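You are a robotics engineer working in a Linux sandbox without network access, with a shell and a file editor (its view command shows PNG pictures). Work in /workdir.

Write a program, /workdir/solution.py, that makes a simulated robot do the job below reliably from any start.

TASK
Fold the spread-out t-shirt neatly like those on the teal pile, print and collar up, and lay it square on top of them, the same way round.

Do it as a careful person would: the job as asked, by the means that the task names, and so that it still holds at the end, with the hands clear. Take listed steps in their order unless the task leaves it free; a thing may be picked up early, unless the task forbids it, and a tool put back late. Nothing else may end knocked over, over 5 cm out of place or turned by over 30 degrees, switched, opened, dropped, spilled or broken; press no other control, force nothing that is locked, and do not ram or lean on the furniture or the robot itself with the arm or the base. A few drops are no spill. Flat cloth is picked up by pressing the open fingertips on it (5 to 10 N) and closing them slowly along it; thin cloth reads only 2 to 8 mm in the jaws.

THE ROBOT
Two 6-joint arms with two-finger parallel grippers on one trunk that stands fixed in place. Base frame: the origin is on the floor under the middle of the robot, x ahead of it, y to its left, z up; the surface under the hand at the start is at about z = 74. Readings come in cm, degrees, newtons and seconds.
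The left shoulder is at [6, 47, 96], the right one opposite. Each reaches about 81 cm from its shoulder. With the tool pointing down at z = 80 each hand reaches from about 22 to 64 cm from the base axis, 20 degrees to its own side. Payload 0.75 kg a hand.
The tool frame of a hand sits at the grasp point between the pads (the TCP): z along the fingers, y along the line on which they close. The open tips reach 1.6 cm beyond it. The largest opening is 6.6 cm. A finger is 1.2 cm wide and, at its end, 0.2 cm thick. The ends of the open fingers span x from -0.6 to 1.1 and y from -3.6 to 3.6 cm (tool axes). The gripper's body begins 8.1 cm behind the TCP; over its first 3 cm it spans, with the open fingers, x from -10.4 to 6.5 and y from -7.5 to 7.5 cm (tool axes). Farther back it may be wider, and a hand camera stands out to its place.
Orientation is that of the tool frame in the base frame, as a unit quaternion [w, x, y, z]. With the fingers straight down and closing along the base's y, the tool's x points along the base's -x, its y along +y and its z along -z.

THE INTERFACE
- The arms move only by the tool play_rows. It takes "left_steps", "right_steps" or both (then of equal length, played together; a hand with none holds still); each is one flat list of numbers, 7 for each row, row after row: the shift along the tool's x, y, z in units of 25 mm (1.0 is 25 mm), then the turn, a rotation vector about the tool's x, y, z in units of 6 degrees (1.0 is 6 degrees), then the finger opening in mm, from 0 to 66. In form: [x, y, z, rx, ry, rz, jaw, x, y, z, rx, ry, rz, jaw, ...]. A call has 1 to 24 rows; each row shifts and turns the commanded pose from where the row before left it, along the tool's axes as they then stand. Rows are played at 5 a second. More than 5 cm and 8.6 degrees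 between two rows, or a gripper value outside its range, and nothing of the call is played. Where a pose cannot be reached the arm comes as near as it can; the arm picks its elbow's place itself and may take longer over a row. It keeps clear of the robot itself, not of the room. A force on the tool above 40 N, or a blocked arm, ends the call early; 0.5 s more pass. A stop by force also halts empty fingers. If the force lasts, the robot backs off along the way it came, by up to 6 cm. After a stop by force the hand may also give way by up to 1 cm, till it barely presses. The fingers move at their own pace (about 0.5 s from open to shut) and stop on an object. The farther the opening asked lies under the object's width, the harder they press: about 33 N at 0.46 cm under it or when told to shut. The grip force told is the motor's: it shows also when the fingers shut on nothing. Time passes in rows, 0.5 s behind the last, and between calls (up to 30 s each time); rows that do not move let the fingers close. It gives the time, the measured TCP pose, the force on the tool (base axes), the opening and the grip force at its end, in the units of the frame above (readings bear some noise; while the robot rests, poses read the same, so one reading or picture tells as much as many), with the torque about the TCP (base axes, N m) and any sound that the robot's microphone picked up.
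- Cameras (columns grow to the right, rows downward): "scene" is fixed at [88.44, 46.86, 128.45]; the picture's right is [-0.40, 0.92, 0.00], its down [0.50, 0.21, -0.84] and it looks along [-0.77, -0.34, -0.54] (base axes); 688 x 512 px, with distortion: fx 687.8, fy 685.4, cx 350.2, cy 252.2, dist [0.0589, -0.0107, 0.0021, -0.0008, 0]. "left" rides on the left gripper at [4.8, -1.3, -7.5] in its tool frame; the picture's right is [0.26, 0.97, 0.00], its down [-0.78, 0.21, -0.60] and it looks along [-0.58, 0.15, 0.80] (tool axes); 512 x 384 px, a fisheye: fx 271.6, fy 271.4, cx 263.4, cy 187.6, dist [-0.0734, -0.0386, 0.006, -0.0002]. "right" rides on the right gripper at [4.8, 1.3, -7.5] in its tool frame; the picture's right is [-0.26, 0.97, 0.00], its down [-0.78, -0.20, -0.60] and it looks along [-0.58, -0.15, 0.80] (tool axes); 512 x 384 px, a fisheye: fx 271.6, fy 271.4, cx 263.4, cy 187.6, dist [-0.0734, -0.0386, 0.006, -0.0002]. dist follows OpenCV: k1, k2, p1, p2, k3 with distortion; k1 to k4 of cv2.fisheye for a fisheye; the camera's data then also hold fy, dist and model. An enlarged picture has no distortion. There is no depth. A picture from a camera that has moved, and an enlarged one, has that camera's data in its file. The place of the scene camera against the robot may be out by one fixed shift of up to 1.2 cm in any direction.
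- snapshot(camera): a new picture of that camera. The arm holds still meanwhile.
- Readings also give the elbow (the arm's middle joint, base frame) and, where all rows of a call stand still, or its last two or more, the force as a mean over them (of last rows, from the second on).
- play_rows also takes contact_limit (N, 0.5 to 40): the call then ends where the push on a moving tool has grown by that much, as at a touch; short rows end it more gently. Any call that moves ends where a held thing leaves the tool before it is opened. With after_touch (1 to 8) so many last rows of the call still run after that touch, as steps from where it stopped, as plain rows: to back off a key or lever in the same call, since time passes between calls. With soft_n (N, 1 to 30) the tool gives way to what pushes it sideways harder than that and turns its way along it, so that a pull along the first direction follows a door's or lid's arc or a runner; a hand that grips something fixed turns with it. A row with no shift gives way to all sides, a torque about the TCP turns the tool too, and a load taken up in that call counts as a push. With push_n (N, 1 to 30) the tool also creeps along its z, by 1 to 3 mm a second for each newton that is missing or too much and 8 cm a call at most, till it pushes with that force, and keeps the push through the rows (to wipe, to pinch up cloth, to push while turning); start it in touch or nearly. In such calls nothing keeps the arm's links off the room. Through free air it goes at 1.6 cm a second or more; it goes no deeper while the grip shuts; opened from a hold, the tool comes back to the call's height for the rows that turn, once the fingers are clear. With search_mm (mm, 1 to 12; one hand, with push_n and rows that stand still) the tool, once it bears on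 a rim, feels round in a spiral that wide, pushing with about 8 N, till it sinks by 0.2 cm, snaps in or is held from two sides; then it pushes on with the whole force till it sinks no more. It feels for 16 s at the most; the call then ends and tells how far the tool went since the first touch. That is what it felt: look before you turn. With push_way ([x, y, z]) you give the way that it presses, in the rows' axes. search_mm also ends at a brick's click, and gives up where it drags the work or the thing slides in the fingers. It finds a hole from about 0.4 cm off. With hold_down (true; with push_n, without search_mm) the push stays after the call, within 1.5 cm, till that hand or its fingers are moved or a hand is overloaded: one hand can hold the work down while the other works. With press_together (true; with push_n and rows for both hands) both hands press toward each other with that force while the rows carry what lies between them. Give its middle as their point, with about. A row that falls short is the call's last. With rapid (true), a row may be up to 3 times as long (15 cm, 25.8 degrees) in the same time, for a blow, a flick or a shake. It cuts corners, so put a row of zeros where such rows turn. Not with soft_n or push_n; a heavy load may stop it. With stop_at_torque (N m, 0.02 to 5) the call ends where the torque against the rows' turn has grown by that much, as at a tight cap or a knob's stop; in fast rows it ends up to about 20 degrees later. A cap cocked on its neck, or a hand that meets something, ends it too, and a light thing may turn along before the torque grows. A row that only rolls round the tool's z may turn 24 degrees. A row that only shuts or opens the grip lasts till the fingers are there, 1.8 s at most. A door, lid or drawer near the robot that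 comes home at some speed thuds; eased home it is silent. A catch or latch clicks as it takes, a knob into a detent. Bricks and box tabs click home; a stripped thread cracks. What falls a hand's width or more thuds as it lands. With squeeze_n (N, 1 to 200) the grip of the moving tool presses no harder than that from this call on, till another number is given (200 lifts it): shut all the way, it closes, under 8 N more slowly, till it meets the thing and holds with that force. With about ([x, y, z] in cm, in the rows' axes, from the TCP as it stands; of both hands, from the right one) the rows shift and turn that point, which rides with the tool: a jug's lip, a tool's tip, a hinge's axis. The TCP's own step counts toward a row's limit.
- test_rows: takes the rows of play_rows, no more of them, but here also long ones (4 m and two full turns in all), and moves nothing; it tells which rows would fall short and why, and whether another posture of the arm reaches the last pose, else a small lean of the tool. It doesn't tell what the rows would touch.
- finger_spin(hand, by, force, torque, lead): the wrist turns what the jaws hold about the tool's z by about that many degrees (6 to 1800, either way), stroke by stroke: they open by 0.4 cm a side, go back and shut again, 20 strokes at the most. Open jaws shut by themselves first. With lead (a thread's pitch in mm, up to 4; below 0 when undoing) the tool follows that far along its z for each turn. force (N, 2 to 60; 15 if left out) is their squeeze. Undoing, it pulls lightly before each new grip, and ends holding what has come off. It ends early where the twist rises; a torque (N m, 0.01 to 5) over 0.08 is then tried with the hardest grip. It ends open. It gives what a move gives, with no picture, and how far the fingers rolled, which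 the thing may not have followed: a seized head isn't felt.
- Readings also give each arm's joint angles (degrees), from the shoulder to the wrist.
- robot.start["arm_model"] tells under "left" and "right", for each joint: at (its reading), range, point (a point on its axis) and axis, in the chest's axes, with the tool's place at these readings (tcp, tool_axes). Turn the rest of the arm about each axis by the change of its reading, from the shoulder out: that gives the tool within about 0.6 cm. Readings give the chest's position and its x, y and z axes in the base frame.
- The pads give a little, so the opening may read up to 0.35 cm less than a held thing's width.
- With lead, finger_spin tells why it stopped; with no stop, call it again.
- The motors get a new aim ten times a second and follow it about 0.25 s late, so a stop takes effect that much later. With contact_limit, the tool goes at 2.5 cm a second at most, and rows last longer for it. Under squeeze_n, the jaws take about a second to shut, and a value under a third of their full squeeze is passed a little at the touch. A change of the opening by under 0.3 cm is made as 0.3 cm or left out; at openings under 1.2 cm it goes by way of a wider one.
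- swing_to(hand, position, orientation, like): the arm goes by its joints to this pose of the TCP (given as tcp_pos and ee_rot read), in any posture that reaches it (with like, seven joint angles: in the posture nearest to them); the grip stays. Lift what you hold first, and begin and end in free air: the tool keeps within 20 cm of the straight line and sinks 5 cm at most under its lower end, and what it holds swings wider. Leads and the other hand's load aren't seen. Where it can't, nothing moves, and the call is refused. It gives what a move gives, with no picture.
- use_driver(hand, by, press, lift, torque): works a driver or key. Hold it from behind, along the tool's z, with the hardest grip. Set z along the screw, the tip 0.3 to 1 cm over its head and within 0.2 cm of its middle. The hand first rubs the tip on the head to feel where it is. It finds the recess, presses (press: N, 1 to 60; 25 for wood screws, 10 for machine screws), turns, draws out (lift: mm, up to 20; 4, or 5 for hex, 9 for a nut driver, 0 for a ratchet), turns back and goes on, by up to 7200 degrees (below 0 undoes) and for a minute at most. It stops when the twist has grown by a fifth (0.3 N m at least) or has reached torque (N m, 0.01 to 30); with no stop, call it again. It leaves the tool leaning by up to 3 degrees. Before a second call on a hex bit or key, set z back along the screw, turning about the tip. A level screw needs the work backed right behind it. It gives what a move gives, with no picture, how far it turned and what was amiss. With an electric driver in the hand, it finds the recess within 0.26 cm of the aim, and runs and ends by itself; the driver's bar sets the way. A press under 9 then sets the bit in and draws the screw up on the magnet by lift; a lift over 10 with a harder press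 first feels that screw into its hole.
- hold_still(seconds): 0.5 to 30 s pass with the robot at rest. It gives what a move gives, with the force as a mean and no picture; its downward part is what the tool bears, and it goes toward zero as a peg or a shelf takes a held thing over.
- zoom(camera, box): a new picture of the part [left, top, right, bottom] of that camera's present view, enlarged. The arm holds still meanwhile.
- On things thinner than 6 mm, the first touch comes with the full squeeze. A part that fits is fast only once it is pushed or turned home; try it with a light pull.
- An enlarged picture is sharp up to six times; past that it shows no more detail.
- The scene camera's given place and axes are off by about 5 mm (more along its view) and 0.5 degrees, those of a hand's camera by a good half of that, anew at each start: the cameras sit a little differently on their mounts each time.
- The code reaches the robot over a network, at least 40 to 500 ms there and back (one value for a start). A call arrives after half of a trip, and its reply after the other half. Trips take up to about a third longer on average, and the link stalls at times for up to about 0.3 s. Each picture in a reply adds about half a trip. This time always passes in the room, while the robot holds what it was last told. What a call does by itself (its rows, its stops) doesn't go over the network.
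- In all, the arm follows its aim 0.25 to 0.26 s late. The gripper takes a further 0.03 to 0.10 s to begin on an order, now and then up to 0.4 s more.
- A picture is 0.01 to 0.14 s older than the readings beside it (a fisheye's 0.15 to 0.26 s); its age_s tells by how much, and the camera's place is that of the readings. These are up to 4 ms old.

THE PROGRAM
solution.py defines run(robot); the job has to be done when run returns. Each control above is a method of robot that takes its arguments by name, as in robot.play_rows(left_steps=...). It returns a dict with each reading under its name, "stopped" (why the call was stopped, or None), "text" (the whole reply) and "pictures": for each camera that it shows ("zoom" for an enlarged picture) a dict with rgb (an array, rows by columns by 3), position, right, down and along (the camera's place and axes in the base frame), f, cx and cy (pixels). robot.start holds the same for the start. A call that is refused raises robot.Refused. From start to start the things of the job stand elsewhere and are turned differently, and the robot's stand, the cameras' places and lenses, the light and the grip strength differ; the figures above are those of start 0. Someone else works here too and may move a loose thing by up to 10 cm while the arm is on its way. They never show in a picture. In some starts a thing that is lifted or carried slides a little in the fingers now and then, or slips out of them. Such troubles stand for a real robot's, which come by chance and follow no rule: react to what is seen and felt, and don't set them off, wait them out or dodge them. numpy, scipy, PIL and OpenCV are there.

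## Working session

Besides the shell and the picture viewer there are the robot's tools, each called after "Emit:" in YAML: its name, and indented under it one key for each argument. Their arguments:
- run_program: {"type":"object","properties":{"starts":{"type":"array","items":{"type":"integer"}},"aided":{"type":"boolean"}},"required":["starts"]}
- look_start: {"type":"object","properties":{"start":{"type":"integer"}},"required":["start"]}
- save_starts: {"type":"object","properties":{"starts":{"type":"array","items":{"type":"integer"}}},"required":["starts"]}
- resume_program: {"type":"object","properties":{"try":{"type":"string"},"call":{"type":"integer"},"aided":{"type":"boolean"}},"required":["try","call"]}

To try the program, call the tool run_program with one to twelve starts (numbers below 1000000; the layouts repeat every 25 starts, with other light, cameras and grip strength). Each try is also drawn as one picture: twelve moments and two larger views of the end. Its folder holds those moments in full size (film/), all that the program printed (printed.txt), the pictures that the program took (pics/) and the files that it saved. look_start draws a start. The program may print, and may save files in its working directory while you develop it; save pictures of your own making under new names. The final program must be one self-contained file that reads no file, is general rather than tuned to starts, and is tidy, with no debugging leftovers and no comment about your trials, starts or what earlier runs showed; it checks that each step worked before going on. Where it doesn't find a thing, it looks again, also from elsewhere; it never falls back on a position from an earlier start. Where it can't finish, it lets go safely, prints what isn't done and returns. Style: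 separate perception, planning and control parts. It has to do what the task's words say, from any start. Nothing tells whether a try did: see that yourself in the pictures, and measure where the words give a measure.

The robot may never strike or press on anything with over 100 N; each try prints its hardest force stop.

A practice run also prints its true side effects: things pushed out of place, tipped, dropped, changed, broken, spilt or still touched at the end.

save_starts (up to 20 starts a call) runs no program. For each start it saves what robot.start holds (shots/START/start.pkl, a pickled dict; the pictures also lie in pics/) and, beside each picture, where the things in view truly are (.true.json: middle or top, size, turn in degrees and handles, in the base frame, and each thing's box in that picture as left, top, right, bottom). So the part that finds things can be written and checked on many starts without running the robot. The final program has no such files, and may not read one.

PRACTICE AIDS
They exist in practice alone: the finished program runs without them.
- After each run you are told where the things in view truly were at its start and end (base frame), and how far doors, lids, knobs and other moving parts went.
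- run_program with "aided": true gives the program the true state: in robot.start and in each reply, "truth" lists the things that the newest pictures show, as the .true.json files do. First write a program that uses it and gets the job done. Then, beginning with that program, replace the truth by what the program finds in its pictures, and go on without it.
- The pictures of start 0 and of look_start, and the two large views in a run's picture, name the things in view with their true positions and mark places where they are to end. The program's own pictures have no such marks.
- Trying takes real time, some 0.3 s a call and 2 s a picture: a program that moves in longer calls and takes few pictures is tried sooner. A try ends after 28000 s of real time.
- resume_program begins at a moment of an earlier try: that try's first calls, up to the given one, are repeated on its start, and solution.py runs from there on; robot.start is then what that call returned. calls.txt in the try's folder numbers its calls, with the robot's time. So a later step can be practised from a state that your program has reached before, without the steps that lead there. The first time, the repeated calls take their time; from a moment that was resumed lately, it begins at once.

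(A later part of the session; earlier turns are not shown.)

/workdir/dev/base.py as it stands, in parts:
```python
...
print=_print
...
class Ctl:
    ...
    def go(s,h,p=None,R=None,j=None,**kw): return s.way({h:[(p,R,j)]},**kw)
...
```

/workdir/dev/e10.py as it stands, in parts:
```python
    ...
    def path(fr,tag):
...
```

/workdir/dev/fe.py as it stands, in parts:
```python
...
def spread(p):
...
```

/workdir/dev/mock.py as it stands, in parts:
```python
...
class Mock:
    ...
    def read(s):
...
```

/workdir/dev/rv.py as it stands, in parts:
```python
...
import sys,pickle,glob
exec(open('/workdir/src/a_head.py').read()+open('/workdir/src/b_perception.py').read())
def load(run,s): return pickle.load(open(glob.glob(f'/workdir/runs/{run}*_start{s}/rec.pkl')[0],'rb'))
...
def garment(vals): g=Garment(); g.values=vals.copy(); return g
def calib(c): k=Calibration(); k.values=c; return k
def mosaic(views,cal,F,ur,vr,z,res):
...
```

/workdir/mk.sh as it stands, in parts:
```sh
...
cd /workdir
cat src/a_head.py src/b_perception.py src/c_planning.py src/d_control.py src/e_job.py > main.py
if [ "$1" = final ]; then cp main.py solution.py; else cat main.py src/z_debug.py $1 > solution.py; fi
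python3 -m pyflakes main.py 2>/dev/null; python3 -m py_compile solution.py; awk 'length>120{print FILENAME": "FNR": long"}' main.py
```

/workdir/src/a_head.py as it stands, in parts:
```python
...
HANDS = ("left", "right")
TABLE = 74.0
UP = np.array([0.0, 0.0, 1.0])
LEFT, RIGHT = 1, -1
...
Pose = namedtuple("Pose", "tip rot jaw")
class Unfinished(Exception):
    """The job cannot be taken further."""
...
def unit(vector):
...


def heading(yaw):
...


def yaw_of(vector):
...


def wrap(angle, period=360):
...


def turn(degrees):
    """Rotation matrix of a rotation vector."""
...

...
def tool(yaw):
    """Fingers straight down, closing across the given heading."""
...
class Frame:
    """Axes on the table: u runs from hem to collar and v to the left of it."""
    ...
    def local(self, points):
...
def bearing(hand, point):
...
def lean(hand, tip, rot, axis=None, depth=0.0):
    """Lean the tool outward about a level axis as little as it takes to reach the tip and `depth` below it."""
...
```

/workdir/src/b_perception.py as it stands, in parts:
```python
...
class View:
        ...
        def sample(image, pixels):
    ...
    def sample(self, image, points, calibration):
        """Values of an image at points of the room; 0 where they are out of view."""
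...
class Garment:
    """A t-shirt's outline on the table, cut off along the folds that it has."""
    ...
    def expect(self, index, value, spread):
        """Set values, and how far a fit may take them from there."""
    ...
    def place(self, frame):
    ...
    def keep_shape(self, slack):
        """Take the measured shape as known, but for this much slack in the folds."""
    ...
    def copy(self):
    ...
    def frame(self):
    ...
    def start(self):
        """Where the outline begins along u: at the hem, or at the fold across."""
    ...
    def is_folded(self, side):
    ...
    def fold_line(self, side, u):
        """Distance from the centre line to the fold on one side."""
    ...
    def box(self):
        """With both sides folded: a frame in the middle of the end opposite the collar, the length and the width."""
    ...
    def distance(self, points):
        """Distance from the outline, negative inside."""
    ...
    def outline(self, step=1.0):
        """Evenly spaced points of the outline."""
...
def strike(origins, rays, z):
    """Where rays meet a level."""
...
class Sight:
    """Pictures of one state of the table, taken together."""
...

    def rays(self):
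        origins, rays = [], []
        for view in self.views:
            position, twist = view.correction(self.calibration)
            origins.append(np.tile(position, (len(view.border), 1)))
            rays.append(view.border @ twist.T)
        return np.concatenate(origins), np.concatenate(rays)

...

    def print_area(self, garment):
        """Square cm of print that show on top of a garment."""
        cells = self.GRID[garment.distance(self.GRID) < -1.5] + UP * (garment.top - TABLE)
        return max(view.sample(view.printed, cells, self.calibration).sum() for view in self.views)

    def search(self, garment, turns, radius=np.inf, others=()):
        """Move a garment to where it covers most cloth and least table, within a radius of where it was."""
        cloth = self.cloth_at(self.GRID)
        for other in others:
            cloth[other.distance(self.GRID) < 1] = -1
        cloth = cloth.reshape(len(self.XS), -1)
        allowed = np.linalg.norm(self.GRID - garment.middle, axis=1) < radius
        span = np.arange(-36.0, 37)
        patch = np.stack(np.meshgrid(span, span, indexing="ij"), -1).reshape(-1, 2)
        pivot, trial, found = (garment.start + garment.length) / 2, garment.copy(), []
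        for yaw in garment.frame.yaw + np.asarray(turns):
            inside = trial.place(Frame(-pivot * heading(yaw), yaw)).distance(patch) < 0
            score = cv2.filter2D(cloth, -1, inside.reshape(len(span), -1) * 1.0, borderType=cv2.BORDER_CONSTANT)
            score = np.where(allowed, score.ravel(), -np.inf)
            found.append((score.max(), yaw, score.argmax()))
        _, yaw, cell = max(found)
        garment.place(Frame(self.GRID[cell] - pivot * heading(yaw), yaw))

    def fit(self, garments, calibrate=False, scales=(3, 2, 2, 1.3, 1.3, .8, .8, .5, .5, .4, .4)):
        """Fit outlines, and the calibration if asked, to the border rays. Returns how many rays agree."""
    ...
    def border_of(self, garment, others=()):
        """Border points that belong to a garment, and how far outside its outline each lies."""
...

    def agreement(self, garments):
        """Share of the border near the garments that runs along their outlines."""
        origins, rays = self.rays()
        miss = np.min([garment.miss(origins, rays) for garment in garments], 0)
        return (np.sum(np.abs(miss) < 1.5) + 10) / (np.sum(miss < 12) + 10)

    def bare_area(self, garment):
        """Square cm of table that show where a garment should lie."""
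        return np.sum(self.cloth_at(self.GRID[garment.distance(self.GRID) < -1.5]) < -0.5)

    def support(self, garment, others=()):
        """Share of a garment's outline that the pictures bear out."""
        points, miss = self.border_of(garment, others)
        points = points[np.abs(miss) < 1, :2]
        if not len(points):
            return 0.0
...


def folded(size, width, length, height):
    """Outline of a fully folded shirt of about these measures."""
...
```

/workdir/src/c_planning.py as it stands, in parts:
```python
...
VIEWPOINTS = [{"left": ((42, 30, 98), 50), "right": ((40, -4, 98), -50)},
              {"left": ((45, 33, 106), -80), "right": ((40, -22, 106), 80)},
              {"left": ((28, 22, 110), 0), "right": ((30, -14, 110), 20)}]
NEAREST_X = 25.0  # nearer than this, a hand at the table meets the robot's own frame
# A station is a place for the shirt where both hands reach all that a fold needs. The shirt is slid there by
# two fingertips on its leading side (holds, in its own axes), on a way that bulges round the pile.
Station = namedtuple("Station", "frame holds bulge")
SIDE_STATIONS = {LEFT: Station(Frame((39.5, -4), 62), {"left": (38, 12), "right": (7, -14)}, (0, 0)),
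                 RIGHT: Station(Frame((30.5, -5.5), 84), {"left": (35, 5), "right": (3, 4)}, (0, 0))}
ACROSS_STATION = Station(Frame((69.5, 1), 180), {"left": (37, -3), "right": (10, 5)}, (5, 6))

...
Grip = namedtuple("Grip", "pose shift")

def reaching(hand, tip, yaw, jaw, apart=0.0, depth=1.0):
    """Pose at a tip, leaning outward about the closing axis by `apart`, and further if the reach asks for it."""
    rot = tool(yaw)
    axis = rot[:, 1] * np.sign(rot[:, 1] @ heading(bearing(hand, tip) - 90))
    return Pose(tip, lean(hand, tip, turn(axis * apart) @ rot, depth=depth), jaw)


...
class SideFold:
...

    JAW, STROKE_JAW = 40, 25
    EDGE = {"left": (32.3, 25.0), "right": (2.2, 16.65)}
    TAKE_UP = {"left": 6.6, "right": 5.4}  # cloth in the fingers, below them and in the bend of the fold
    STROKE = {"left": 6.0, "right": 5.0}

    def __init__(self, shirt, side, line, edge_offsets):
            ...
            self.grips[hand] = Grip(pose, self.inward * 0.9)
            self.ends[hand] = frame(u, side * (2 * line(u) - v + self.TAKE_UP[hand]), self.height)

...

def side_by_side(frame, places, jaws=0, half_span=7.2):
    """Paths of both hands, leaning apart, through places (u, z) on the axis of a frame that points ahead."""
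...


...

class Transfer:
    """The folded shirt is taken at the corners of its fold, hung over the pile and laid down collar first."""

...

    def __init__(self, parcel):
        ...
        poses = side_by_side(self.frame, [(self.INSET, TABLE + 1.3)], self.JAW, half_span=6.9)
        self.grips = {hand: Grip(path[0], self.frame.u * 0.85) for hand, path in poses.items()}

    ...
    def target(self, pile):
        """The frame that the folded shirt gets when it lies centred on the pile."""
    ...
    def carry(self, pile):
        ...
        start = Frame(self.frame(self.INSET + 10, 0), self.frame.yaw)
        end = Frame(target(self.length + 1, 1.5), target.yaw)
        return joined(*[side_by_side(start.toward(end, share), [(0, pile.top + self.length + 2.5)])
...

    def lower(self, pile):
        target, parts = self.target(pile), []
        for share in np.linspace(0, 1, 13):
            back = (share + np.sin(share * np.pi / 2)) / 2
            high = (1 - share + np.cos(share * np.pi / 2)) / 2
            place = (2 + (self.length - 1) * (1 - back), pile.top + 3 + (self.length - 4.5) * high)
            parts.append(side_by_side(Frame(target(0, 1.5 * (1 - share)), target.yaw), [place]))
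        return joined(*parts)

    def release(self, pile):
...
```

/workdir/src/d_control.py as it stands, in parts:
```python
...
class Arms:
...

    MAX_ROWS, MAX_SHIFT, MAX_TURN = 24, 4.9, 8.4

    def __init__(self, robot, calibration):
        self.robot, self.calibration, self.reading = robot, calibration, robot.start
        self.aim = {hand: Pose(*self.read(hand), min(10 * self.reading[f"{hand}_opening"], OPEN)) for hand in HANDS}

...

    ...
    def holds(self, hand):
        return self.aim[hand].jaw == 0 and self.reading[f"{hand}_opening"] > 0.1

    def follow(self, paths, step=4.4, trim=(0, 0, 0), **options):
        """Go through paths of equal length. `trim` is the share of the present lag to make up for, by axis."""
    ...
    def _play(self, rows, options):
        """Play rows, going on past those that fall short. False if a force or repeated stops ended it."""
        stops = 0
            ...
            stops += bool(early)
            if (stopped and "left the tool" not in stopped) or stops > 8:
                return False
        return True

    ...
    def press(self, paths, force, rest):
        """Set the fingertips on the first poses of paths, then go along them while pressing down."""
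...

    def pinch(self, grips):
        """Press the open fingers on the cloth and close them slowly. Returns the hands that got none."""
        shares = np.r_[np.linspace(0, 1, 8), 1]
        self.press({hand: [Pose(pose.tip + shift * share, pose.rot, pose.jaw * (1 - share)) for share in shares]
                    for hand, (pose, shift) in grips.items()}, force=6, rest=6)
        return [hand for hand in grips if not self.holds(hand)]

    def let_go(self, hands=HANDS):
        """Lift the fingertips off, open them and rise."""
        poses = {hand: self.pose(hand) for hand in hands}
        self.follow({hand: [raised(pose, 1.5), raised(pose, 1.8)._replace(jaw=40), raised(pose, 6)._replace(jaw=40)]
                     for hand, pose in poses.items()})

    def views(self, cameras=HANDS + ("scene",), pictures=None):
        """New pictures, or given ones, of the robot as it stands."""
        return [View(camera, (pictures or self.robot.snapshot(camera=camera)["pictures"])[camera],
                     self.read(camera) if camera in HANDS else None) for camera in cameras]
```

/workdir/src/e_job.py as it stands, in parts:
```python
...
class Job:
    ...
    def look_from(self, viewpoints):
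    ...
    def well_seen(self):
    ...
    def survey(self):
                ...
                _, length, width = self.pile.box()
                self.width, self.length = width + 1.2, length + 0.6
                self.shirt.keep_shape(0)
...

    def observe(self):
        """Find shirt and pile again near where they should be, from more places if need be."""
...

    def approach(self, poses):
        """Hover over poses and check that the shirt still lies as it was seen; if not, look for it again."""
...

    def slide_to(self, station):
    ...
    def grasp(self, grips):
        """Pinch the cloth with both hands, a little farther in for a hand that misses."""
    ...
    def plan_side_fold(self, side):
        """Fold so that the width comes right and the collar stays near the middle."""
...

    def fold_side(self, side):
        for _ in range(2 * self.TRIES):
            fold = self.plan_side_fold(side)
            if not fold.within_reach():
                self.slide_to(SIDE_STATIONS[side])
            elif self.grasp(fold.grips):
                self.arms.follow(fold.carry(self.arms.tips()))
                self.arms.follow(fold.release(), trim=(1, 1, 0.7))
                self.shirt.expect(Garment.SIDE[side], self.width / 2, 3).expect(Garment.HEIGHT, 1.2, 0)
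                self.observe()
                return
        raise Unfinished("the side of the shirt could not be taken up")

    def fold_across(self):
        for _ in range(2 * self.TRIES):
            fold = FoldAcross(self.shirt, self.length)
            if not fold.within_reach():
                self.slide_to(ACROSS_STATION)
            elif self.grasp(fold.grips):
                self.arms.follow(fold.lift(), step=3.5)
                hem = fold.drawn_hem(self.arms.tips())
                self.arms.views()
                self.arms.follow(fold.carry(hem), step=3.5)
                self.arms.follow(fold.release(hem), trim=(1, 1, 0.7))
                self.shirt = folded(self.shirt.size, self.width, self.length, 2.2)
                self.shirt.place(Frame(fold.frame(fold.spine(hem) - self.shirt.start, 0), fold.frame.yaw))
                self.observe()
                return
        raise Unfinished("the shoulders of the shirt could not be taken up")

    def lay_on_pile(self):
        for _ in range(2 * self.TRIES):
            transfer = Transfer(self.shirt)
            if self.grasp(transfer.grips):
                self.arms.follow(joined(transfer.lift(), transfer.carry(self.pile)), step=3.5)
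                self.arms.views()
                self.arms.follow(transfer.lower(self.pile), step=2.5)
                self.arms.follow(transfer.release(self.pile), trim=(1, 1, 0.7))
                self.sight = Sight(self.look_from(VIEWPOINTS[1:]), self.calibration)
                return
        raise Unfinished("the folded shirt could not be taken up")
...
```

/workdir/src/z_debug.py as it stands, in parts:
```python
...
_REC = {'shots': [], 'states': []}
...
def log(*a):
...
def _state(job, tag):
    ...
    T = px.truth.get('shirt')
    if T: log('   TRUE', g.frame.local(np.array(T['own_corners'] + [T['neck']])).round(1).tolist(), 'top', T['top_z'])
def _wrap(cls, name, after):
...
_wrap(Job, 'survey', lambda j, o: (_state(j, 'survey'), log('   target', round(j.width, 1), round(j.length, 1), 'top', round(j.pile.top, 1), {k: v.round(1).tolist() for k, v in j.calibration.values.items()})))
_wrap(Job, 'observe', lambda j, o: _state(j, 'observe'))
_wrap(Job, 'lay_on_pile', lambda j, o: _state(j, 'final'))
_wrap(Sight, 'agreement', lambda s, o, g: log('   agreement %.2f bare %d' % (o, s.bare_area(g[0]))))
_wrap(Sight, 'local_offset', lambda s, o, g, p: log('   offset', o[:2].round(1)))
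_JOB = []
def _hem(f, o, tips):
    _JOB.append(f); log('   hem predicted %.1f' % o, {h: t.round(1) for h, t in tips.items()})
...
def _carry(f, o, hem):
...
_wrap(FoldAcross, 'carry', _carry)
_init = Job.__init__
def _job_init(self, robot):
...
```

```bash
cd /workdir; grep -h -i -E "left the tool|slip|slid" runs/*/log.txt runs/*/printed.txt 2>/dev/null | cut -c1-220 | sort | uniq -c | head; grep -h ">>" runs/016*/log.txt | sed 's/[0-9.]\+/N/g' | cut -c1-150 | sort | uniq -c | sort -rn | head; python3 - <<'E'
import pickle
for s in range(12):
    st=pickle.load(open(f'/workdir/shots/{s}/start.pkl','rb')); print(s,st['left_tcp_pos'],st['right_tcp_pos'],st['pictures']['scene']['position'])
E
cat dev/mock.py | head -70
```

```text
      2     >> stopped in row 3 (left hand): the held thing left the tool; the commanded pose is now the measured one
      1 [12 t=21.0 real=120] close stopped in row 3 (left hand): the held thing left the tool; the commanded pose is now the measured one
      1 [13 t=23.2 real=142] close stopped in row 3 (left hand): the held thing left the tool; the commanded pose is now the measured one
      1 [14 t=17.2 real=33] hover<approach<slide_to rows=3 
      1 [14 t=17.3 real=34] hover<approach<slide_to rows=3 
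      1 [14 t=17.8 real=32] hover<approach<slide_to rows=3 
      1 [14 t=19.0 real=33] hover<approach<slide_to rows=3 
      1 [14 t=19.4 real=36] hover<approach<slide_to rows=3 
      1 [14 t=19.6 real=35] hover<approach<slide_to rows=3 
      1 [18 t=18.7 real=54] press<slide_to<fold_side rows=3 
      5     >> stopped in row N (right hand): the force on the tool passed its limit at N N (the readings are from after the stop); the commanded pose is now 
0 [43.12, 39.77, 107.1] [28.77, 0.17, 94.43] [ 88.44  46.86 128.45]
1 [39.2, 31.51, 103.62] [34.35, -7.63, 101.91] [ 74.04   9.19 144.58]
2 [39.74, 34.86, 97.12] [28.72, -1.64, 94.5] [ 81.9   19.35 137.11]
3 [34.85, 23.09, 104.69] [34.2, -8.31, 101.01] [ 80.22  11.74 133.17]
4 [47.06, 37.35, 98.68] [28.83, 0.53, 98.68] [ -8.29  43.82 133.86]
5 [44.33, 33.45, 100.47] [28.76, -1.64, 94.46] [-13.74  43.25 132.82]
6 [33.08, 25.59, 107.52] [28.79, -2.35, 107.0] [ 83.88  45.72 124.84]
7 [45.85, 35.15, 100.51] [28.06, -6.63, 105.82] [ 78.28 -17.25 133.52]
8 [35.77, 30.12, 106.11] [28.75, -1.48, 99.95] [  0.41  38.35 144.39]
9 [36.77, 27.82, 100.13] [28.82, -0.1, 99.74] [122.45  18.06 143.46]
10 [36.21, 27.12, 105.37] [35.08, -3.37, 96.74] [107.4   45.87 146.6 ]
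11 [35.16, 22.47, 101.0] [28.78, -2.48, 106.96] [107.53  51.95 140.  ]
import sys,pickle,os; sys.path.insert(0,'/workdir/dev'); os.makedirs('/tmp/mock',exist_ok=True); os.chdir('/tmp/mock')
src=open('/workdir/solution.py').read(); exec(src)
import base as B
def orth(M): u,_,vt=np.linalg.svd(M); return u@vt
MP={'left':np.array([4.8,-1.3,-7.5]),'right':np.array([4.8,1.3,-7.5])}
MR={'left':orth(np.array([[.26,.97,0],[-.78,.21,-.6],[-.58,.15,.8]]).T),'right':orth(np.array([[-.26,.97,0],[-.78,-.2,-.6],[-.58,-.15,.8]]).T)}
ST=pickle.load(open('/workdir/runs/006_start0/shots.pkl','rb'))[0]
BOX=np.array([(x,y,z) for x in np.linspace(-10.4,6.5,8) for y in np.linspace(-7.5,7.5,7) for z in (-8.1,-11.1,-15)])
class Mock:
    class Refused(Exception): pass
    def __init__(s,shirt,pile):
        s.p={h:np.array(ST[h+'_tcp_pos'],float) for h in HANDS}; s.R={h:B.qmat(ST[h+'_ee_rot']) for h in HANDS}; s.j={h:66 for h in HANDS}; s.t=0; s.shirt=shirt; s.pile=pile; s.held={h:0 for h in HANDS}; s.n=0
        s.start=s.read(); s.start['pictures']={c:s.pic(c) for c in ST['pictures']}
    def read(s):
        r={'stopped':None,'text':'','time_s':s.t}
        for h in HANDS:
            q=Rotation.from_matrix(s.R[h]).as_quat(); J=B.ik(h,s.p[h]+1.6*s.R[h][:,2],s.R[h])
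            r.update({h+'_tcp_pos':list(s.p[h]),h+'_ee_rot':[q[3],*q[:3]],h+'_opening':max(s.j[h]/10,s.held[h]),h+'_force':[0,0,0],h+'_grasp_force':0,h+'_joint angles':[0]*6 if J is None else J})
        return r
    def pic(s,c):
        p=dict(ST['pictures'][c])
        if c in HANDS:
            M=s.R[c]@MR[c]; p.update(position=s.p[c]+s.R[c]@MP[c],right=M[:,0],down=M[:,1],along=M[:,2])
        H,W=p['rgb'].shape[:2]; uv=np.stack(np.meshgrid(np.arange(0,W,2.)+.5,np.arange(0,H,2.)+.5),-1).reshape(-1,1,2)
        K=np.array([[p['f'],0,p['cx']],[0,p['fy'],p['cy']],[0,0,1]]); xy=(cv2.fisheye.undistortPoints if c in HANDS else cv2.undistortPoints)(uv,K,np.array(p['dist'],float)).reshape(-1,2)
        d=np.c_[xy,np.ones(len(xy))]@np.array([p['right'],p['down'],p['along']]); d[:,2]=np.minimum(d[:,2],-.01); o=np.tile(p['position'],(len(d),1))
        j=_JOB[0] if _JOB else None; g=j.shirt if j and j.width else s.shirt
        m=np.minimum(g.miss(o,d),s.pile.miss(o,d))<0; im=np.where(m[:,None],[35,120,110],[200,198,195])
        if j and j.width and g.start>0: im[np.linalg.norm(strike(o,d,g.top)[:,:2]-g.middle[:2],axis=1)<4]=[240,200,80]
        im[np.linalg.norm(strike(o,d,s.pile.top)[:,:2]-s.pile.middle[:2],axis=1)<4]=[240,200,80]
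        im=cv2.resize(im.reshape(H//2,W//2,3).astype(np.uint8),(W,H))
        if c in HANDS: im[ST['pictures'][c]['rgb'].max(2)<60]=20
        p['rgb']=im; return p
    def snapshot(s,camera): return {'pictures':{camera:s.pic(camera)}}
    def play_rows(s,**k):
        s.n+=1; n=max(len(k.get(h+'_steps',[])) for h in HANDS)//7; assert 1<=n<=24; w=set(); s.t+=n/5+.5; gap=99; low=99
        for i in range(n):
            for h in HANDS:
                if h+'_steps' not in k: continue
                r=np.array(k[h+'_steps'][7*i:7*i+7]); assert np.linalg.norm(r[:3])<=2 and np.linalg.norm(r[3:6])*6<=8.6 and 0<=r[6]<=66
                s.p[h]=s.p[h]+s.R[h]@r[:3]*2.5; s.R[h]=s.R[h]@turn(r[3:6]*6)
                if r[6]>0: s.held[h]=0
                elif s.j[h]>0 and 'push_n' in k: s.held[h]=.3
                s.j[h]=r[6]; tip=s.p[h]+1.6*s.R[h][:,2]; q=B.ik(h,tip,s.R[h])
                if q is None or q[1]>69 or q[4]>124 or abs(q[5])>170 or tip[0]<22: w.add(f'{h} limit {tip.round(0)}')
            a,b=[s.p[h]+BOX@s.R[h].T for h in HANDS]; gap=min(gap,np.linalg.norm(a[:,None]-b,axis=2).min()); ab=np.r_[a,b]
            low=min(low,(ab[:,2]-np.where(s.pile.distance(ab)<1,s.pile.top,74)).min())
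        if w or gap<3 or low<3.5: print('call',s.n,'gap %.1f low %.1f'%(gap,low),list(w)[:2],s.p['left'].round(0),s.p['right'].round(0))
        return s.read()
for sh,pl in (((25,14,8),(38.1,-22.5)),((18.5,20,-6),(33.1,-27.5))):
    _JOB.clear(); pile=folded(1,17.8,22,3.9); pile.place(Frame((pl[0]-(pile.start+pile.length)/2,pl[1]),0))
    m=Mock(Garment().place(Frame(sh[:2],sh[2])),pile); run(m); print('time',m.t,'calls',m.n)
```

```bash
cd /workdir; python3 - <<'E'
import re
p='src/b_perception.py'; s=open(p).read()
s=s.replace('''    def rays(self):
        origins, rays = [], []
''','''    def around(self, point, radius):
        """The same pictures, with only the border that lies near a point."""
        views = [copy.copy(view) for view in self.views]
        for view in views:
            origins, rays = Sight([view], self.calibration).rays()
            view.border = view.border[np.linalg.norm(strike(origins, rays, TABLE) - point, axis=1) < radius]
        return Sight(views, self.calibration)

    def rays(self):
        origins, rays = [], []
''')
open(p,'w').write(s)
E
cat > dev/t4.py <<'E'
import sys; sys.path.insert(0,'/workdir/dev')
from rv import *
ims=[]
for s in '012345':
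    st,rec=load('016',s); tag,n,gv,pv,c,T=rec['states'][6]; cal=calib(c)
    g=garment(gv); g.spread[5:9]=1; g.keep_shape(0.7); box,L,w=g.box(); F=Frame(box(L,0),box.yaw+180)
    g.place(Frame(g.frame(L-31,0),g.frame.yaw))
    vs=[view(x) for x in rec['shots'][n-3:n]]
    S=Sight(vs,cal).around(g.frame(0,0),14); sc=S.fit([g]); b=g.box()[0]
    print(s,[len(v.border) for v in S.views],round(sc),'hem',F.local(b.origin).round(1),round(wrap(b.yaw+180-F.yaw),1),'w',round(g.box()[2],1),'true',F.local(np.array(T['shirt']['own_corners'][:2])).round(1).tolist(),'agree',round(S.agreement([g]),2))
    G=Frame(F(25,0),F.yaw); R=16; res=.14
    im=mosaic(vs[:2],cal,G,(-R,R),(-R,R),74.8,res)
    for q in G.local(g.outline(1.5)): cv2.circle(im,(int((R-q[1])/res),int((R-q[0])/res)),1,(0,0,255),-1)
    ims.append(im)
cv2.imwrite('/workdir/pics/s.png',np.hstack(ims))
E
python3 dev/t4.py
```

```text
0 [66, 95, 61] 162 hem [32.9 -1.9] 9.0 w 18.0 true [[31.6, 1.9], [32.9, -5.7]] agree 1.0
1 [62, 94, 37] 156 hem [31.5 -1.5] 11.8 w 17.9 true [[30.6, 3.0], [31.6, -4.9]] agree 1.0
2 [68, 86, 74] 186 hem [30.8 -1. ] -0.1 w 17.7 true [[29.6, 1.8], [30.4, -4.3]] agree 1.0
3 [83, 71, 27] 134 hem [31.   0.2] -2.4 w 17.5 true [[31.3, 4.2], [29.6, -2.2]] agree 1.0
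4 [85, 70, 84] 167 hem [30.4  1.9] 0.2 w 17.2 true [[29.5, 4.1], [29.7, -0.5]] agree 0.99
5 [69, 72, 68] 171 hem [31.7 -0.7] -1.3 w 17.6 true [[30.6, 1.9], [31.2, -4.4]] agree 1.0
```

View /workdir/pics/s.png

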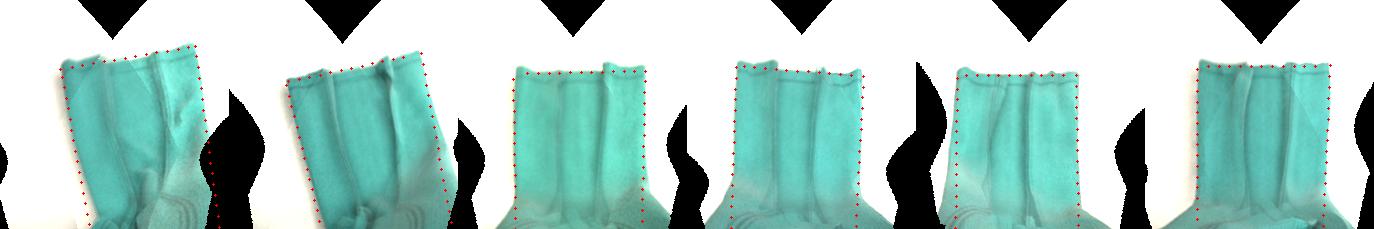

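```bash
cd /workdir; python3 - <<'E'
p='src/c_planning.py'; s=open(p).read()
s=s.replace('''ACROSS_STATION = Station(Frame((69.5, 1), 180), {"left": (37, -3), "right": (10, 5)}, (5, 6))''',
'''ACROSS_STATION = Station(Frame((69.5, 0), 180), {"left": (40.5, 0), "right": (12, 0.5)}, (5, 6))''')
s=s.replace('''# two fingertips on its leading side (holds, in its own axes), on a way that bulges round the pile.''','''# two fingertips (holds, in its own axes), on a way that bulges round the pile.''')
s=s.replace('''def reaching(hand, tip, yaw, jaw, apart=0.0, depth=1.0):
    """Pose at a tip, leaning outward about the closing axis by `apart`, and further if the reach asks for it."""
    rot = tool(yaw)
    axis = rot[:, 1] * np.sign(rot[:, 1] @ heading(bearing(hand, tip) - 90))
    return Pose(tip, lean(hand, tip, turn(axis * apart) @ rot, depth=depth), jaw)
''','''def reaching(hand, tip, yaw, jaw, depth=1.0):
    """Pose at a tip, with the fingers as nearly straight down as the reach allows."""
    return Pose(tip, lean(hand, tip, tool(yaw), depth=depth), jaw)
''')
s=s.replace('''    TAKE_UP = {"left": 6.6, "right": 5.4}  # cloth in the fingers, below them and in the bend of the fold
    STROKE = {"left": 6.0, "right": 5.0}
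''','''    # Cloth in the fingers and in the bend of the fold, and the way that the body is drawn along.
    TAKE_UP = {LEFT: {"left": 8.2, "right": 6.2}, RIGHT: {"left": 9.0, "right": 4.8}}
    STROKE = {"left": 6.0, "right": 3.8}
''')
s=s.replace("self.TAKE_UP[hand]","self.TAKE_UP[side][hand]")
i=s.index('def side_by_side'); j=s.index('class Transfer')
s=s[:i]+'''def side_by_side(frame, places, jaws=0, half_span=7.2, splay=70):
    """Paths of both hands, leaning apart, through places (u, z) on the axis of a frame that points ahead."""
    paths = {}
    for hand, side in zip(HANDS, (LEFT, RIGHT)):
        rot = turn(-10 * side * frame.u) @ tool(frame.yaw + side * splay)
        tips = [frame(u, side * half_span, z) for u, z in places]
        paths[hand] = [Pose(tip, lean(hand, tip, rot, depth=1.5), jaw)
                       for tip, jaw in zip(tips, np.broadcast_to(jaws, len(tips)))]
    return paths


def joined(*parts):
    return {hand: [pose for part in parts for pose in part[hand]] for hand in parts[0]}


class FoldAcross:
    """The strip is lifted by its shoulders, which draws the hem nearer, and the collar is laid over the hem."""

    JAW, SPLAY, LIFT = 40, 50, 22.5
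    INSET = 2.4, 0.85  # from the collar's end and from the side
    BEND, BEYOND_GRIP = 5.7, 5.0  # cloth in the bend of the fold, and between the fingertips and the collar's end

    def __init__(self, strip, length):
        box, self.strip_length, _ = strip.box()
        self.frame, self.length = Frame(box(self.strip_length, 0), box.yaw + 180), length
        half_span = np.mean([strip.fold_line(side, strip.length) for side in (LEFT, RIGHT)]) - self.INSET[1]
        poses = side_by_side(self.frame, [(self.INSET[0], TABLE + 0.5)], self.JAW, half_span, self.SPLAY)
        self.grips = {hand: Grip(poses[hand][0], 0.9 * heading(self.frame.yaw + side * (self.SPLAY - 90)))
                      for hand, side in zip(HANDS, (LEFT, RIGHT))}
        self.half_span = half_span - 0.6

    def within_reach(self):
        return all(NEAREST_X - 1 < grip.pose.tip[0] < NEAREST_X + 5 and abs(grip.pose.tip[1]) < 14
                   for grip in self.grips.values()) and abs(wrap(self.frame.yaw)) < 8

    def paths(self, frame, places, jaws=0):
        return side_by_side(frame, places, jaws, self.half_span, self.SPLAY)

    def lift(self):
        return self.paths(self.frame, [(self.INSET[0] + 0.7 + np.sin(np.pi * share), TABLE + 1 + self.LIFT * share)
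                                       for share in np.linspace(0, 1, 8)[1:]])

    def drawn(self, strip):
        """The strip's outline, moved as far as lifting it draws the hem."""
        return strip.copy().place(Frame(strip.frame(0.62 * self.LIFT, 0), strip.frame.yaw))

    def spine(self, drawn):
        """Frame in the middle of the fold that gives the upper half its length, with the hem lying as it does."""
        hem = drawn.box()[0].origin
        yaw = yaw_of(hem - self.frame(self.INSET[0], 0, 0))
        return Frame(hem - (self.strip_length - self.length - self.BEND) * heading(yaw), yaw)

    def carry(self, spine):
        """The lean of the stroke is taken early, so that the arms lag in the same way all along."""
        over, end, top = -2, self.length - self.BEYOND_GRIP, TABLE + self.length - 1.4
        start = spine.local(self.frame(self.INSET[0] + 0.7, 0))[0]
        arc = [(over + (end - over) * np.sin(angle), TABLE + 4.5 + (top - TABLE - 4.5) * np.cos(angle))
               for angle in np.linspace(0, np.pi / 2, 10)]
        level = self.paths(spine, [((start + over) / 2, (top + TABLE + self.LIFT) / 2)])
        return joined(level, self.steady(self.paths(spine, arc), spine))

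    def release(self, spine):
        return self.steady(self.stroke(spine), spine)

    def stroke(self, spine):
        ways, jaws = zip(*stroke(3.8, 25))
        return self.paths(spine, [(self.length - self.BEYOND_GRIP + way, TABLE + 3.5) for way in ways], jaws)

    def steady(self, paths, spine):
        last = self.stroke(spine)
        return {hand: [pose._replace(rot=last[hand][-1].rot) for pose in path] for hand, path in paths.items()}


'''+s[j:]
s=s.replace("Grip(path[0], self.frame.u * 0.85)","Grip(path[0], self.frame.u * 0.9)")
s=s.replace("end = Frame(target(self.length + 1, 1.5), target.yaw)","end = Frame(target(self.length + 1, 0), target.yaw)")
s=s.replace('''        target, parts = self.target(pile), []
        for share in np.linspace(0, 1, 13):
            back = (share + np.sin(share * np.pi / 2)) / 2
            high = (1 - share + np.cos(share * np.pi / 2)) / 2
            place = (2 + (self.length - 1) * (1 - back), pile.top + 3 + (self.length - 4.5) * high)
            parts.append(side_by_side(Frame(target(0, 1.5 * (1 - share)), target.yaw), [place]))
        return joined(*parts)
''','''        shares = np.linspace(0, 1, 13)
        back = (shares + np.sin(shares * np.pi / 2)) / 2
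        high = (1 - shares + np.cos(shares * np.pi / 2)) / 2
        return side_by_side(self.target(pile), np.c_[2 + (self.length - 1) * (1 - back),
                                                     pile.top + 3 + (self.length - 4.5) * high])
''')
open(p,'w').write(s)

p='src/d_control.py'; s=open(p).read()
s=s.replace('''    MAX_ROWS, MAX_SHIFT, MAX_TURN = 24, 4.9, 8.4
''','''    MAX_ROWS, MAX_SHIFT, MAX_TURN = 24, 4.9, 8.4
    CLOSING = (0, .13, .26, .39, .52, .65, 1, 1, 1)  # a small last step would be left out, and the grip be weak
''')
s=s.replace('''        self.aim = {hand: Pose(*self.read(hand), min''','''        self.trail = []
        self.aim = {hand: Pose(*self.read(hand), min''')
s=s.replace('''        return self.aim[hand].jaw == 0 and self.reading[f"{hand}_opening"] > 0.1
''','''        return (self.aim[hand].jaw == 0 and self.reading[f"{hand}_opening"] > 0.08
                and self.reading[f"{hand}_grasp_force"] > 2)
''')
s=s.replace('''False if a force or repeated stops ended it."""''','''False if a force, a loss or repeated stops ended it."""''')
s=s.replace('''            if (stopped and "left the tool" not in stopped) or stops > 8:
''','''            if (stopped and not ("left the tool" in stopped and "push_n" in options)) or stops > 8:
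''')
i=s.index('    def pinch'); j=s.index('    def let_go')
s=s[:i]+'''    def pinch(self, grips):
        """Press the open fingers on the cloth, close them slowly and lift a little. Returns the hands that got none."""
        self.press({hand: [Pose(pose.tip + shift * share, pose.rot, pose.jaw * (1 - share)) for share in self.CLOSING]
                    for hand, (pose, shift) in grips.items()}, force=6, rest=6)
        self.follow({hand: [Pose(pose.tip + shift + 2 * UP, pose.rot, 0)] for hand, (pose, shift) in grips.items()})
        self.trail = [{hand: self.pose(hand) for hand in HANDS}]
        return [hand for hand in grips if not self.holds(hand)]

    def carry(self, paths, step=4.4):
        """Go through paths with the cloth. If a hand loses it, take it back the way it came and let go."""
        arrived = self.follow(paths, step)
        ahead = [dict(zip(paths, poses)) for poses in zip(*paths.values())]
        gone = np.argmin([np.linalg.norm(poses["left"].tip - self.pose("left").tip) for poses in ahead])
        self.trail += ahead[:gone + 1]
        if arrived and all(self.holds(hand) for hand in HANDS):
            return True
        self.follow({hand: [poses[hand] for poses in self.trail[::-1]] for hand in HANDS}, step)
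        self.let_go()
        return False

'''+s[j:]
open(p,'w').write(s)

p='src/b_perception.py'; s=open(p).read()
i=s.index('    def print_area'); j=s.index('    def search')
s=s[:i]+'''    def print_on(self, garment):
        """Area and middle of the print that shows on top of a garment, from the picture with the best view of it."""
        cells = self.GRID[garment.distance(self.GRID) < -1.5] + UP * (garment.top - TABLE)

        def quality(view):
            seen = np.abs(view.sample(view.labels, cells, self.calibration)).mean()
            return seen ** 4 * unit(view.position - cells.mean(0))[2]

        view = max(self.views, key=quality)
        printed = view.sample(view.printed, cells, self.calibration)
        return printed.sum(), printed @ cells / max(printed.sum(), 1e-9)

'''+s[j:]
i=s.index('    def agreement'); j=s.index('    def support')
s=s[:i]+'''    def agreement(self, garments):
        """Share of the border near the garments that runs along their outlines; a print's border doesn't count."""
        origins, rays = self.rays()
        misses = np.array([garment.miss(origins, rays) for garment in garments])
        miss = misses.min(0)
        in_print = np.array([garment.start > 0 for garment in garments])[misses.argmin(0)] & (miss < -1.5)
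        return (np.sum(np.abs(miss) < 1.5) + 10) / (np.sum((miss < 12) & ~in_print) + 10)

    def protrusion(self, garment, others=()):
        """How far cloth sticks out of a garment's outline."""
        miss = np.sort(self.border_of(garment, others)[1])
        return miss[-8] if len(miss) > 8 else np.inf

'''+s[j:]
open(p,'w').write(s)

p='src/e_job.py'; s=open(p).read()
i=s.index('    def observe'); j=s.index('    def approach')
s=s[:i]+'''    def observe(self, *outcomes):
        """Find shirt and pile again, from more places if need be. The shirt is as before or like one of `outcomes`."""
        candidates = [self.shirt, *outcomes]
        for viewpoints in (VIEWPOINTS[1:], VIEWPOINTS):
            self.sight = Sight(self.look_from(viewpoints), self.calibration)
            self.sight.search(self.pile, range(-18, 19, 6), 12, others=candidates[-1:])
            for shirt in candidates:
                self.sight.search(shirt, range(-24, 25, 4), 15, others=[self.pile])
            self.shirt = max(candidates, key=lambda shirt: self.sight.fit([shirt, self.pile]))
            if self.well_seen():
                return
        raise Unfinished("the shirt doesn't lie as it should")

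'''+s[j:]
i=s.index('    def fold_side'); j=s.index('def run')
s=s[:i]+'''    def fold_side(self, side):
        for _ in range(2 * self.TRIES):
            fold = self.plan_side_fold(side)
            if not fold.within_reach():
                self.slide_to(SIDE_STATIONS[side])
            elif self.grasp(fold.grips):
                if self.arms.carry(fold.carry(self.arms.tips())):
                    self.arms.follow(fold.release(), trim=(1, 1, 0.7))
                self.observe(self.shirt.copy().expect(Garment.SIDE[side], self.width / 2, 3)
                             .expect(Garment.HEIGHT, 1.2, 0))
                if self.shirt.is_folded(side):
                    return
        raise Unfinished("the side of the shirt could not be folded")

    def fold_across(self):
        for _ in range(2 * self.TRIES):
            fold = FoldAcross(self.shirt, self.length)
            if not fold.within_reach():
                self.slide_to(ACROSS_STATION)
            elif self.grasp(fold.grips):
                drawn = fold.drawn(self.shirt).keep_shape(0.7)
                if self.arms.carry(fold.lift(), step=3.5):
                    Sight(self.arms.views(), self.calibration).around(drawn.frame(0, 0), 14).fit([drawn])
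                    if self.arms.carry(fold.carry(fold.spine(drawn)), step=3.5):
                        self.arms.follow(fold.release(fold.spine(drawn)), trim=(1, 1, 1))
                parcel, spine = folded(self.shirt.size, self.width, self.length, 2.2), fold.spine(drawn)
                self.observe(parcel.place(Frame(spine(-parcel.start, 0), spine.yaw)))
                if self.shirt.start > 0:
                    return
        raise Unfinished("the shirt could not be folded in half")

    def lay_on_pile(self):
        if self.pile.distance(self.shirt.outline()).min() < 1 or self.sight.protrusion(self.shirt, [self.pile]) > 4:
            raise Unfinished("the folded shirt is untidy")
        for _ in range(2 * self.TRIES):
            transfer = Transfer(self.shirt)
            if self.grasp(transfer.grips):
                if self.arms.carry(joined(transfer.lift(), transfer.carry(self.pile)), step=3.5):
                    self.arms.views()
                    self.arms.follow(transfer.lower(self.pile), step=2.5)
                    self.arms.follow(transfer.release(self.pile), trim=(1, 1, 0.7))
                    self.sight = Sight(self.look_from(VIEWPOINTS[1:]), self.calibration)
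                    return
                self.observe()
        raise Unfinished("the folded shirt could not be taken up")


'''+s[j:]
s=s.replace("self.width, self.length = width + 1.2, length + 0.6","self.width, self.length = width + 0.8, length + 0.7")
open(p,'w').write(s)

p='src/z_debug.py'; s=open(p).read()
s=s.replace("_wrap(Job, 'observe', lambda j, o: _state(j, 'observe'))","_wrap(Job, 'observe', lambda j, o, *a: _state(j, 'observe'))")
s=s.replace("log('   agreement %.2f bare %d' % (o, s.bare_area(g[0])))","log('   agreement %.2f' % o)")
i=s.index('def _hem'); j=s.index('_init = Job')
s=s[:i]+'''def _carry(f, o, spine):
    j = _JOB[0]; T = j.arms.robot.truth.get('shirt')
    _REC['states'].append(('lifted', len(_REC['shots']), j.shirt.values.copy(), j.pile.values.copy(), j.calibration.values, dict(j.arms.robot.truth)))
    log('   hem spine', spine.origin[:2].round(1), round(spine.yaw, 1), 'hem x', round(spine(f.strip_length - f.length - f.BEND, 0)[0], 1), 'TRUE', np.array(T['own_corners'][:2])[:, :2].tolist() if T else '')
_wrap(FoldAcross, 'carry', _carry)
'''+s[j:]
s=s.replace('''    if T: log('   TRUE',''','''    if g.start > 0:
        b, L, W = g.box(); log(f"   PARCEL at {b.origin[:2].round(1)} yaw {wrap(b.yaw):.1f} L={L:.1f} W={W:.1f} out={job.sight.protrusion(g, [job.pile]):.1f} print={job.sight.print_on(g)[0]:.0f}")
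    if T and tag == 'final':
        P = px.truth['pile1']; F = Frame(P['centre'], P['yaw'] + 90); C = np.array(T['corners'])
        log('   ONPILE centre', F.local(T['centre']).round(1), 'corners', sorted(np.c_[F.local(C), C[:, 2]].round(1).tolist()), 'neck', F.local(T['neck']).round(1), 'top', T['top_z'], 'open', T['lies_open'], 'pile', P['centre'], P['yaw'])
    elif T: log('   TRUE',''')
open(p,'w').write(s)
E
sed -i "s/h+'_grasp_force':0/h+'_grasp_force':30/" dev/mock.py; ./mk.sh; time python3 dev/mock.py; grep -E "STATE|PARCEL|hem" /tmp/mock/log.txt | cut -c1-170
```

```text
Stopped: the side of the shirt could not be folded. Not done: fold the left side, fold the right side, fold the shirt in half, lay it on the pile.
time 135.1 calls 55
Stopped: the side of the shirt could not be folded. Not done: fold the left side, fold the right side, fold the shirt in half, lay it on the pile.
time 137.0 calls 56
STATE survey shots=9 pose=[24.9 14.   8. ] size=1.001 h=0.3 folds=[ 99.  99.  99.  99. -99. -99.] sup=1.00/1.00 miss=-0.3..0.3 pile=[ 38.1 -22.5] 0.1
STATE observe shots=18 pose=[39.6 -4.5 62. ] size=1.001 h=0.3 folds=[ 99.  99.  99.  99. -99. -99.] sup=1.00/1.00 miss=-0.2..0.4 pile=[ 38.1 -22.5] 0.1
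STATE observe shots=27 pose=[39.5 -4.5 62. ] size=1.001 h=0.3 folds=[ 99.  99.  99.  99. -99. -99.] sup=1.00/1.00 miss=-0.3..0.4 pile=[ 38.1 -22.5] 0.1
STATE observe shots=36 pose=[39.5 -4.5 62. ] size=1.001 h=0.3 folds=[ 99.  99.  99.  99. -99. -99.] sup=1.00/1.00 miss=-0.3..0.4 pile=[ 38.1 -22.5] 0.1
STATE observe shots=45 pose=[39.5 -4.5 62. ] size=1.001 h=0.3 folds=[ 99.  99.  99.  99. -99. -99.] sup=1.00/1.00 miss=-0.3..0.4 pile=[ 38.1 -22.5] 0.1
STATE observe shots=54 pose=[39.5 -4.5 62.1] size=1.001 h=0.3 folds=[ 99.  99.  99.  99. -99. -99.] sup=1.00/1.00 miss=-0.3..0.5 pile=[ 38.1 -22.5] 0.1
STATE observe shots=63 pose=[39.4 -4.5 62.1] size=1.001 h=0.3 folds=[ 99.  99.  99.  99. -99. -99.] sup=1.00/1.00 miss=-0.2..0.4 pile=[ 38.1 -22.5] 0.1
STATE end shots=63 pose=[39.4 -4.5 62.1] size=1.001 h=0.3 folds=[ 99.  99.  99.  99. -99. -99.] sup=1.00/1.00 miss=-0.2..0.4 pile=[ 38.1 -22.5] 0.1
STATE survey shots=72 pose=[18.4 20.  -6. ] size=1.001 h=0.3 folds=[ 99.  99.  99.  99. -99. -99.] sup=1.00/1.00 miss=-0.3..0.3 pile=[ 33.1 -27.5] -0.0
STATE observe shots=81 pose=[39.6 -4.5 62. ] size=1.001 h=0.3 folds=[ 99.  99.  99.  99. -99. -99.] sup=1.00/1.00 miss=-0.2..0.4 pile=[ 33.1 -27.5] 0.1
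STATE observe shots=90 pose=[39.5 -4.5 61.9] size=1.001 h=0.3 folds=[ 99.  99.  99.  99. -99. -99.] sup=1.00/1.00 miss=-0.3..0.4 pile=[ 33.1 -27.5] 0.1
STATE observe shots=99 pose=[39.5 -4.5 61.9] size=1.001 h=0.3 folds=[ 99.  99.  99.  99. -99. -99.] sup=1.00/1.00 miss=-0.3..0.4 pile=[ 33.1 -27.5] 0.1
STATE observe shots=108 pose=[39.4 -4.5 61.9] size=1.001 h=0.3 folds=[ 99.  99.  99.  99. -99. -99.] sup=1.00/1.00 miss=-0.3..0.4 pile=[ 33.1 -27.5] 0.1
STATE observe shots=117 pose=[39.4 -4.5 61.9] size=1.001 h=0.3 folds=[ 99.  99.  99.  99. -99. -99.] sup=1.00/1.00 miss=-0.3..0.4 pile=[ 33.1 -27.5] 0.1
STATE observe shots=126 pose=[39.3 -4.5 61.8] size=1.001 h=0.3 folds=[ 99.  99.  99.  99. -99. -99.] sup=1.00/1.00 miss=-0.3..0.4 pile=[ 33.1 -27.5] 0.1
STATE end shots=126 pose=[39.3 -4.5 61.8] size=1.001 h=0.3 folds=[ 99.  99.  99.  99. -99. -99.] sup=1.00/1.00 miss=-0.3..0.4 pile=[ 33.1 -27.5] 0.1
real	0m24.876s
user	0m28.625s
sys	0m2.997s
```

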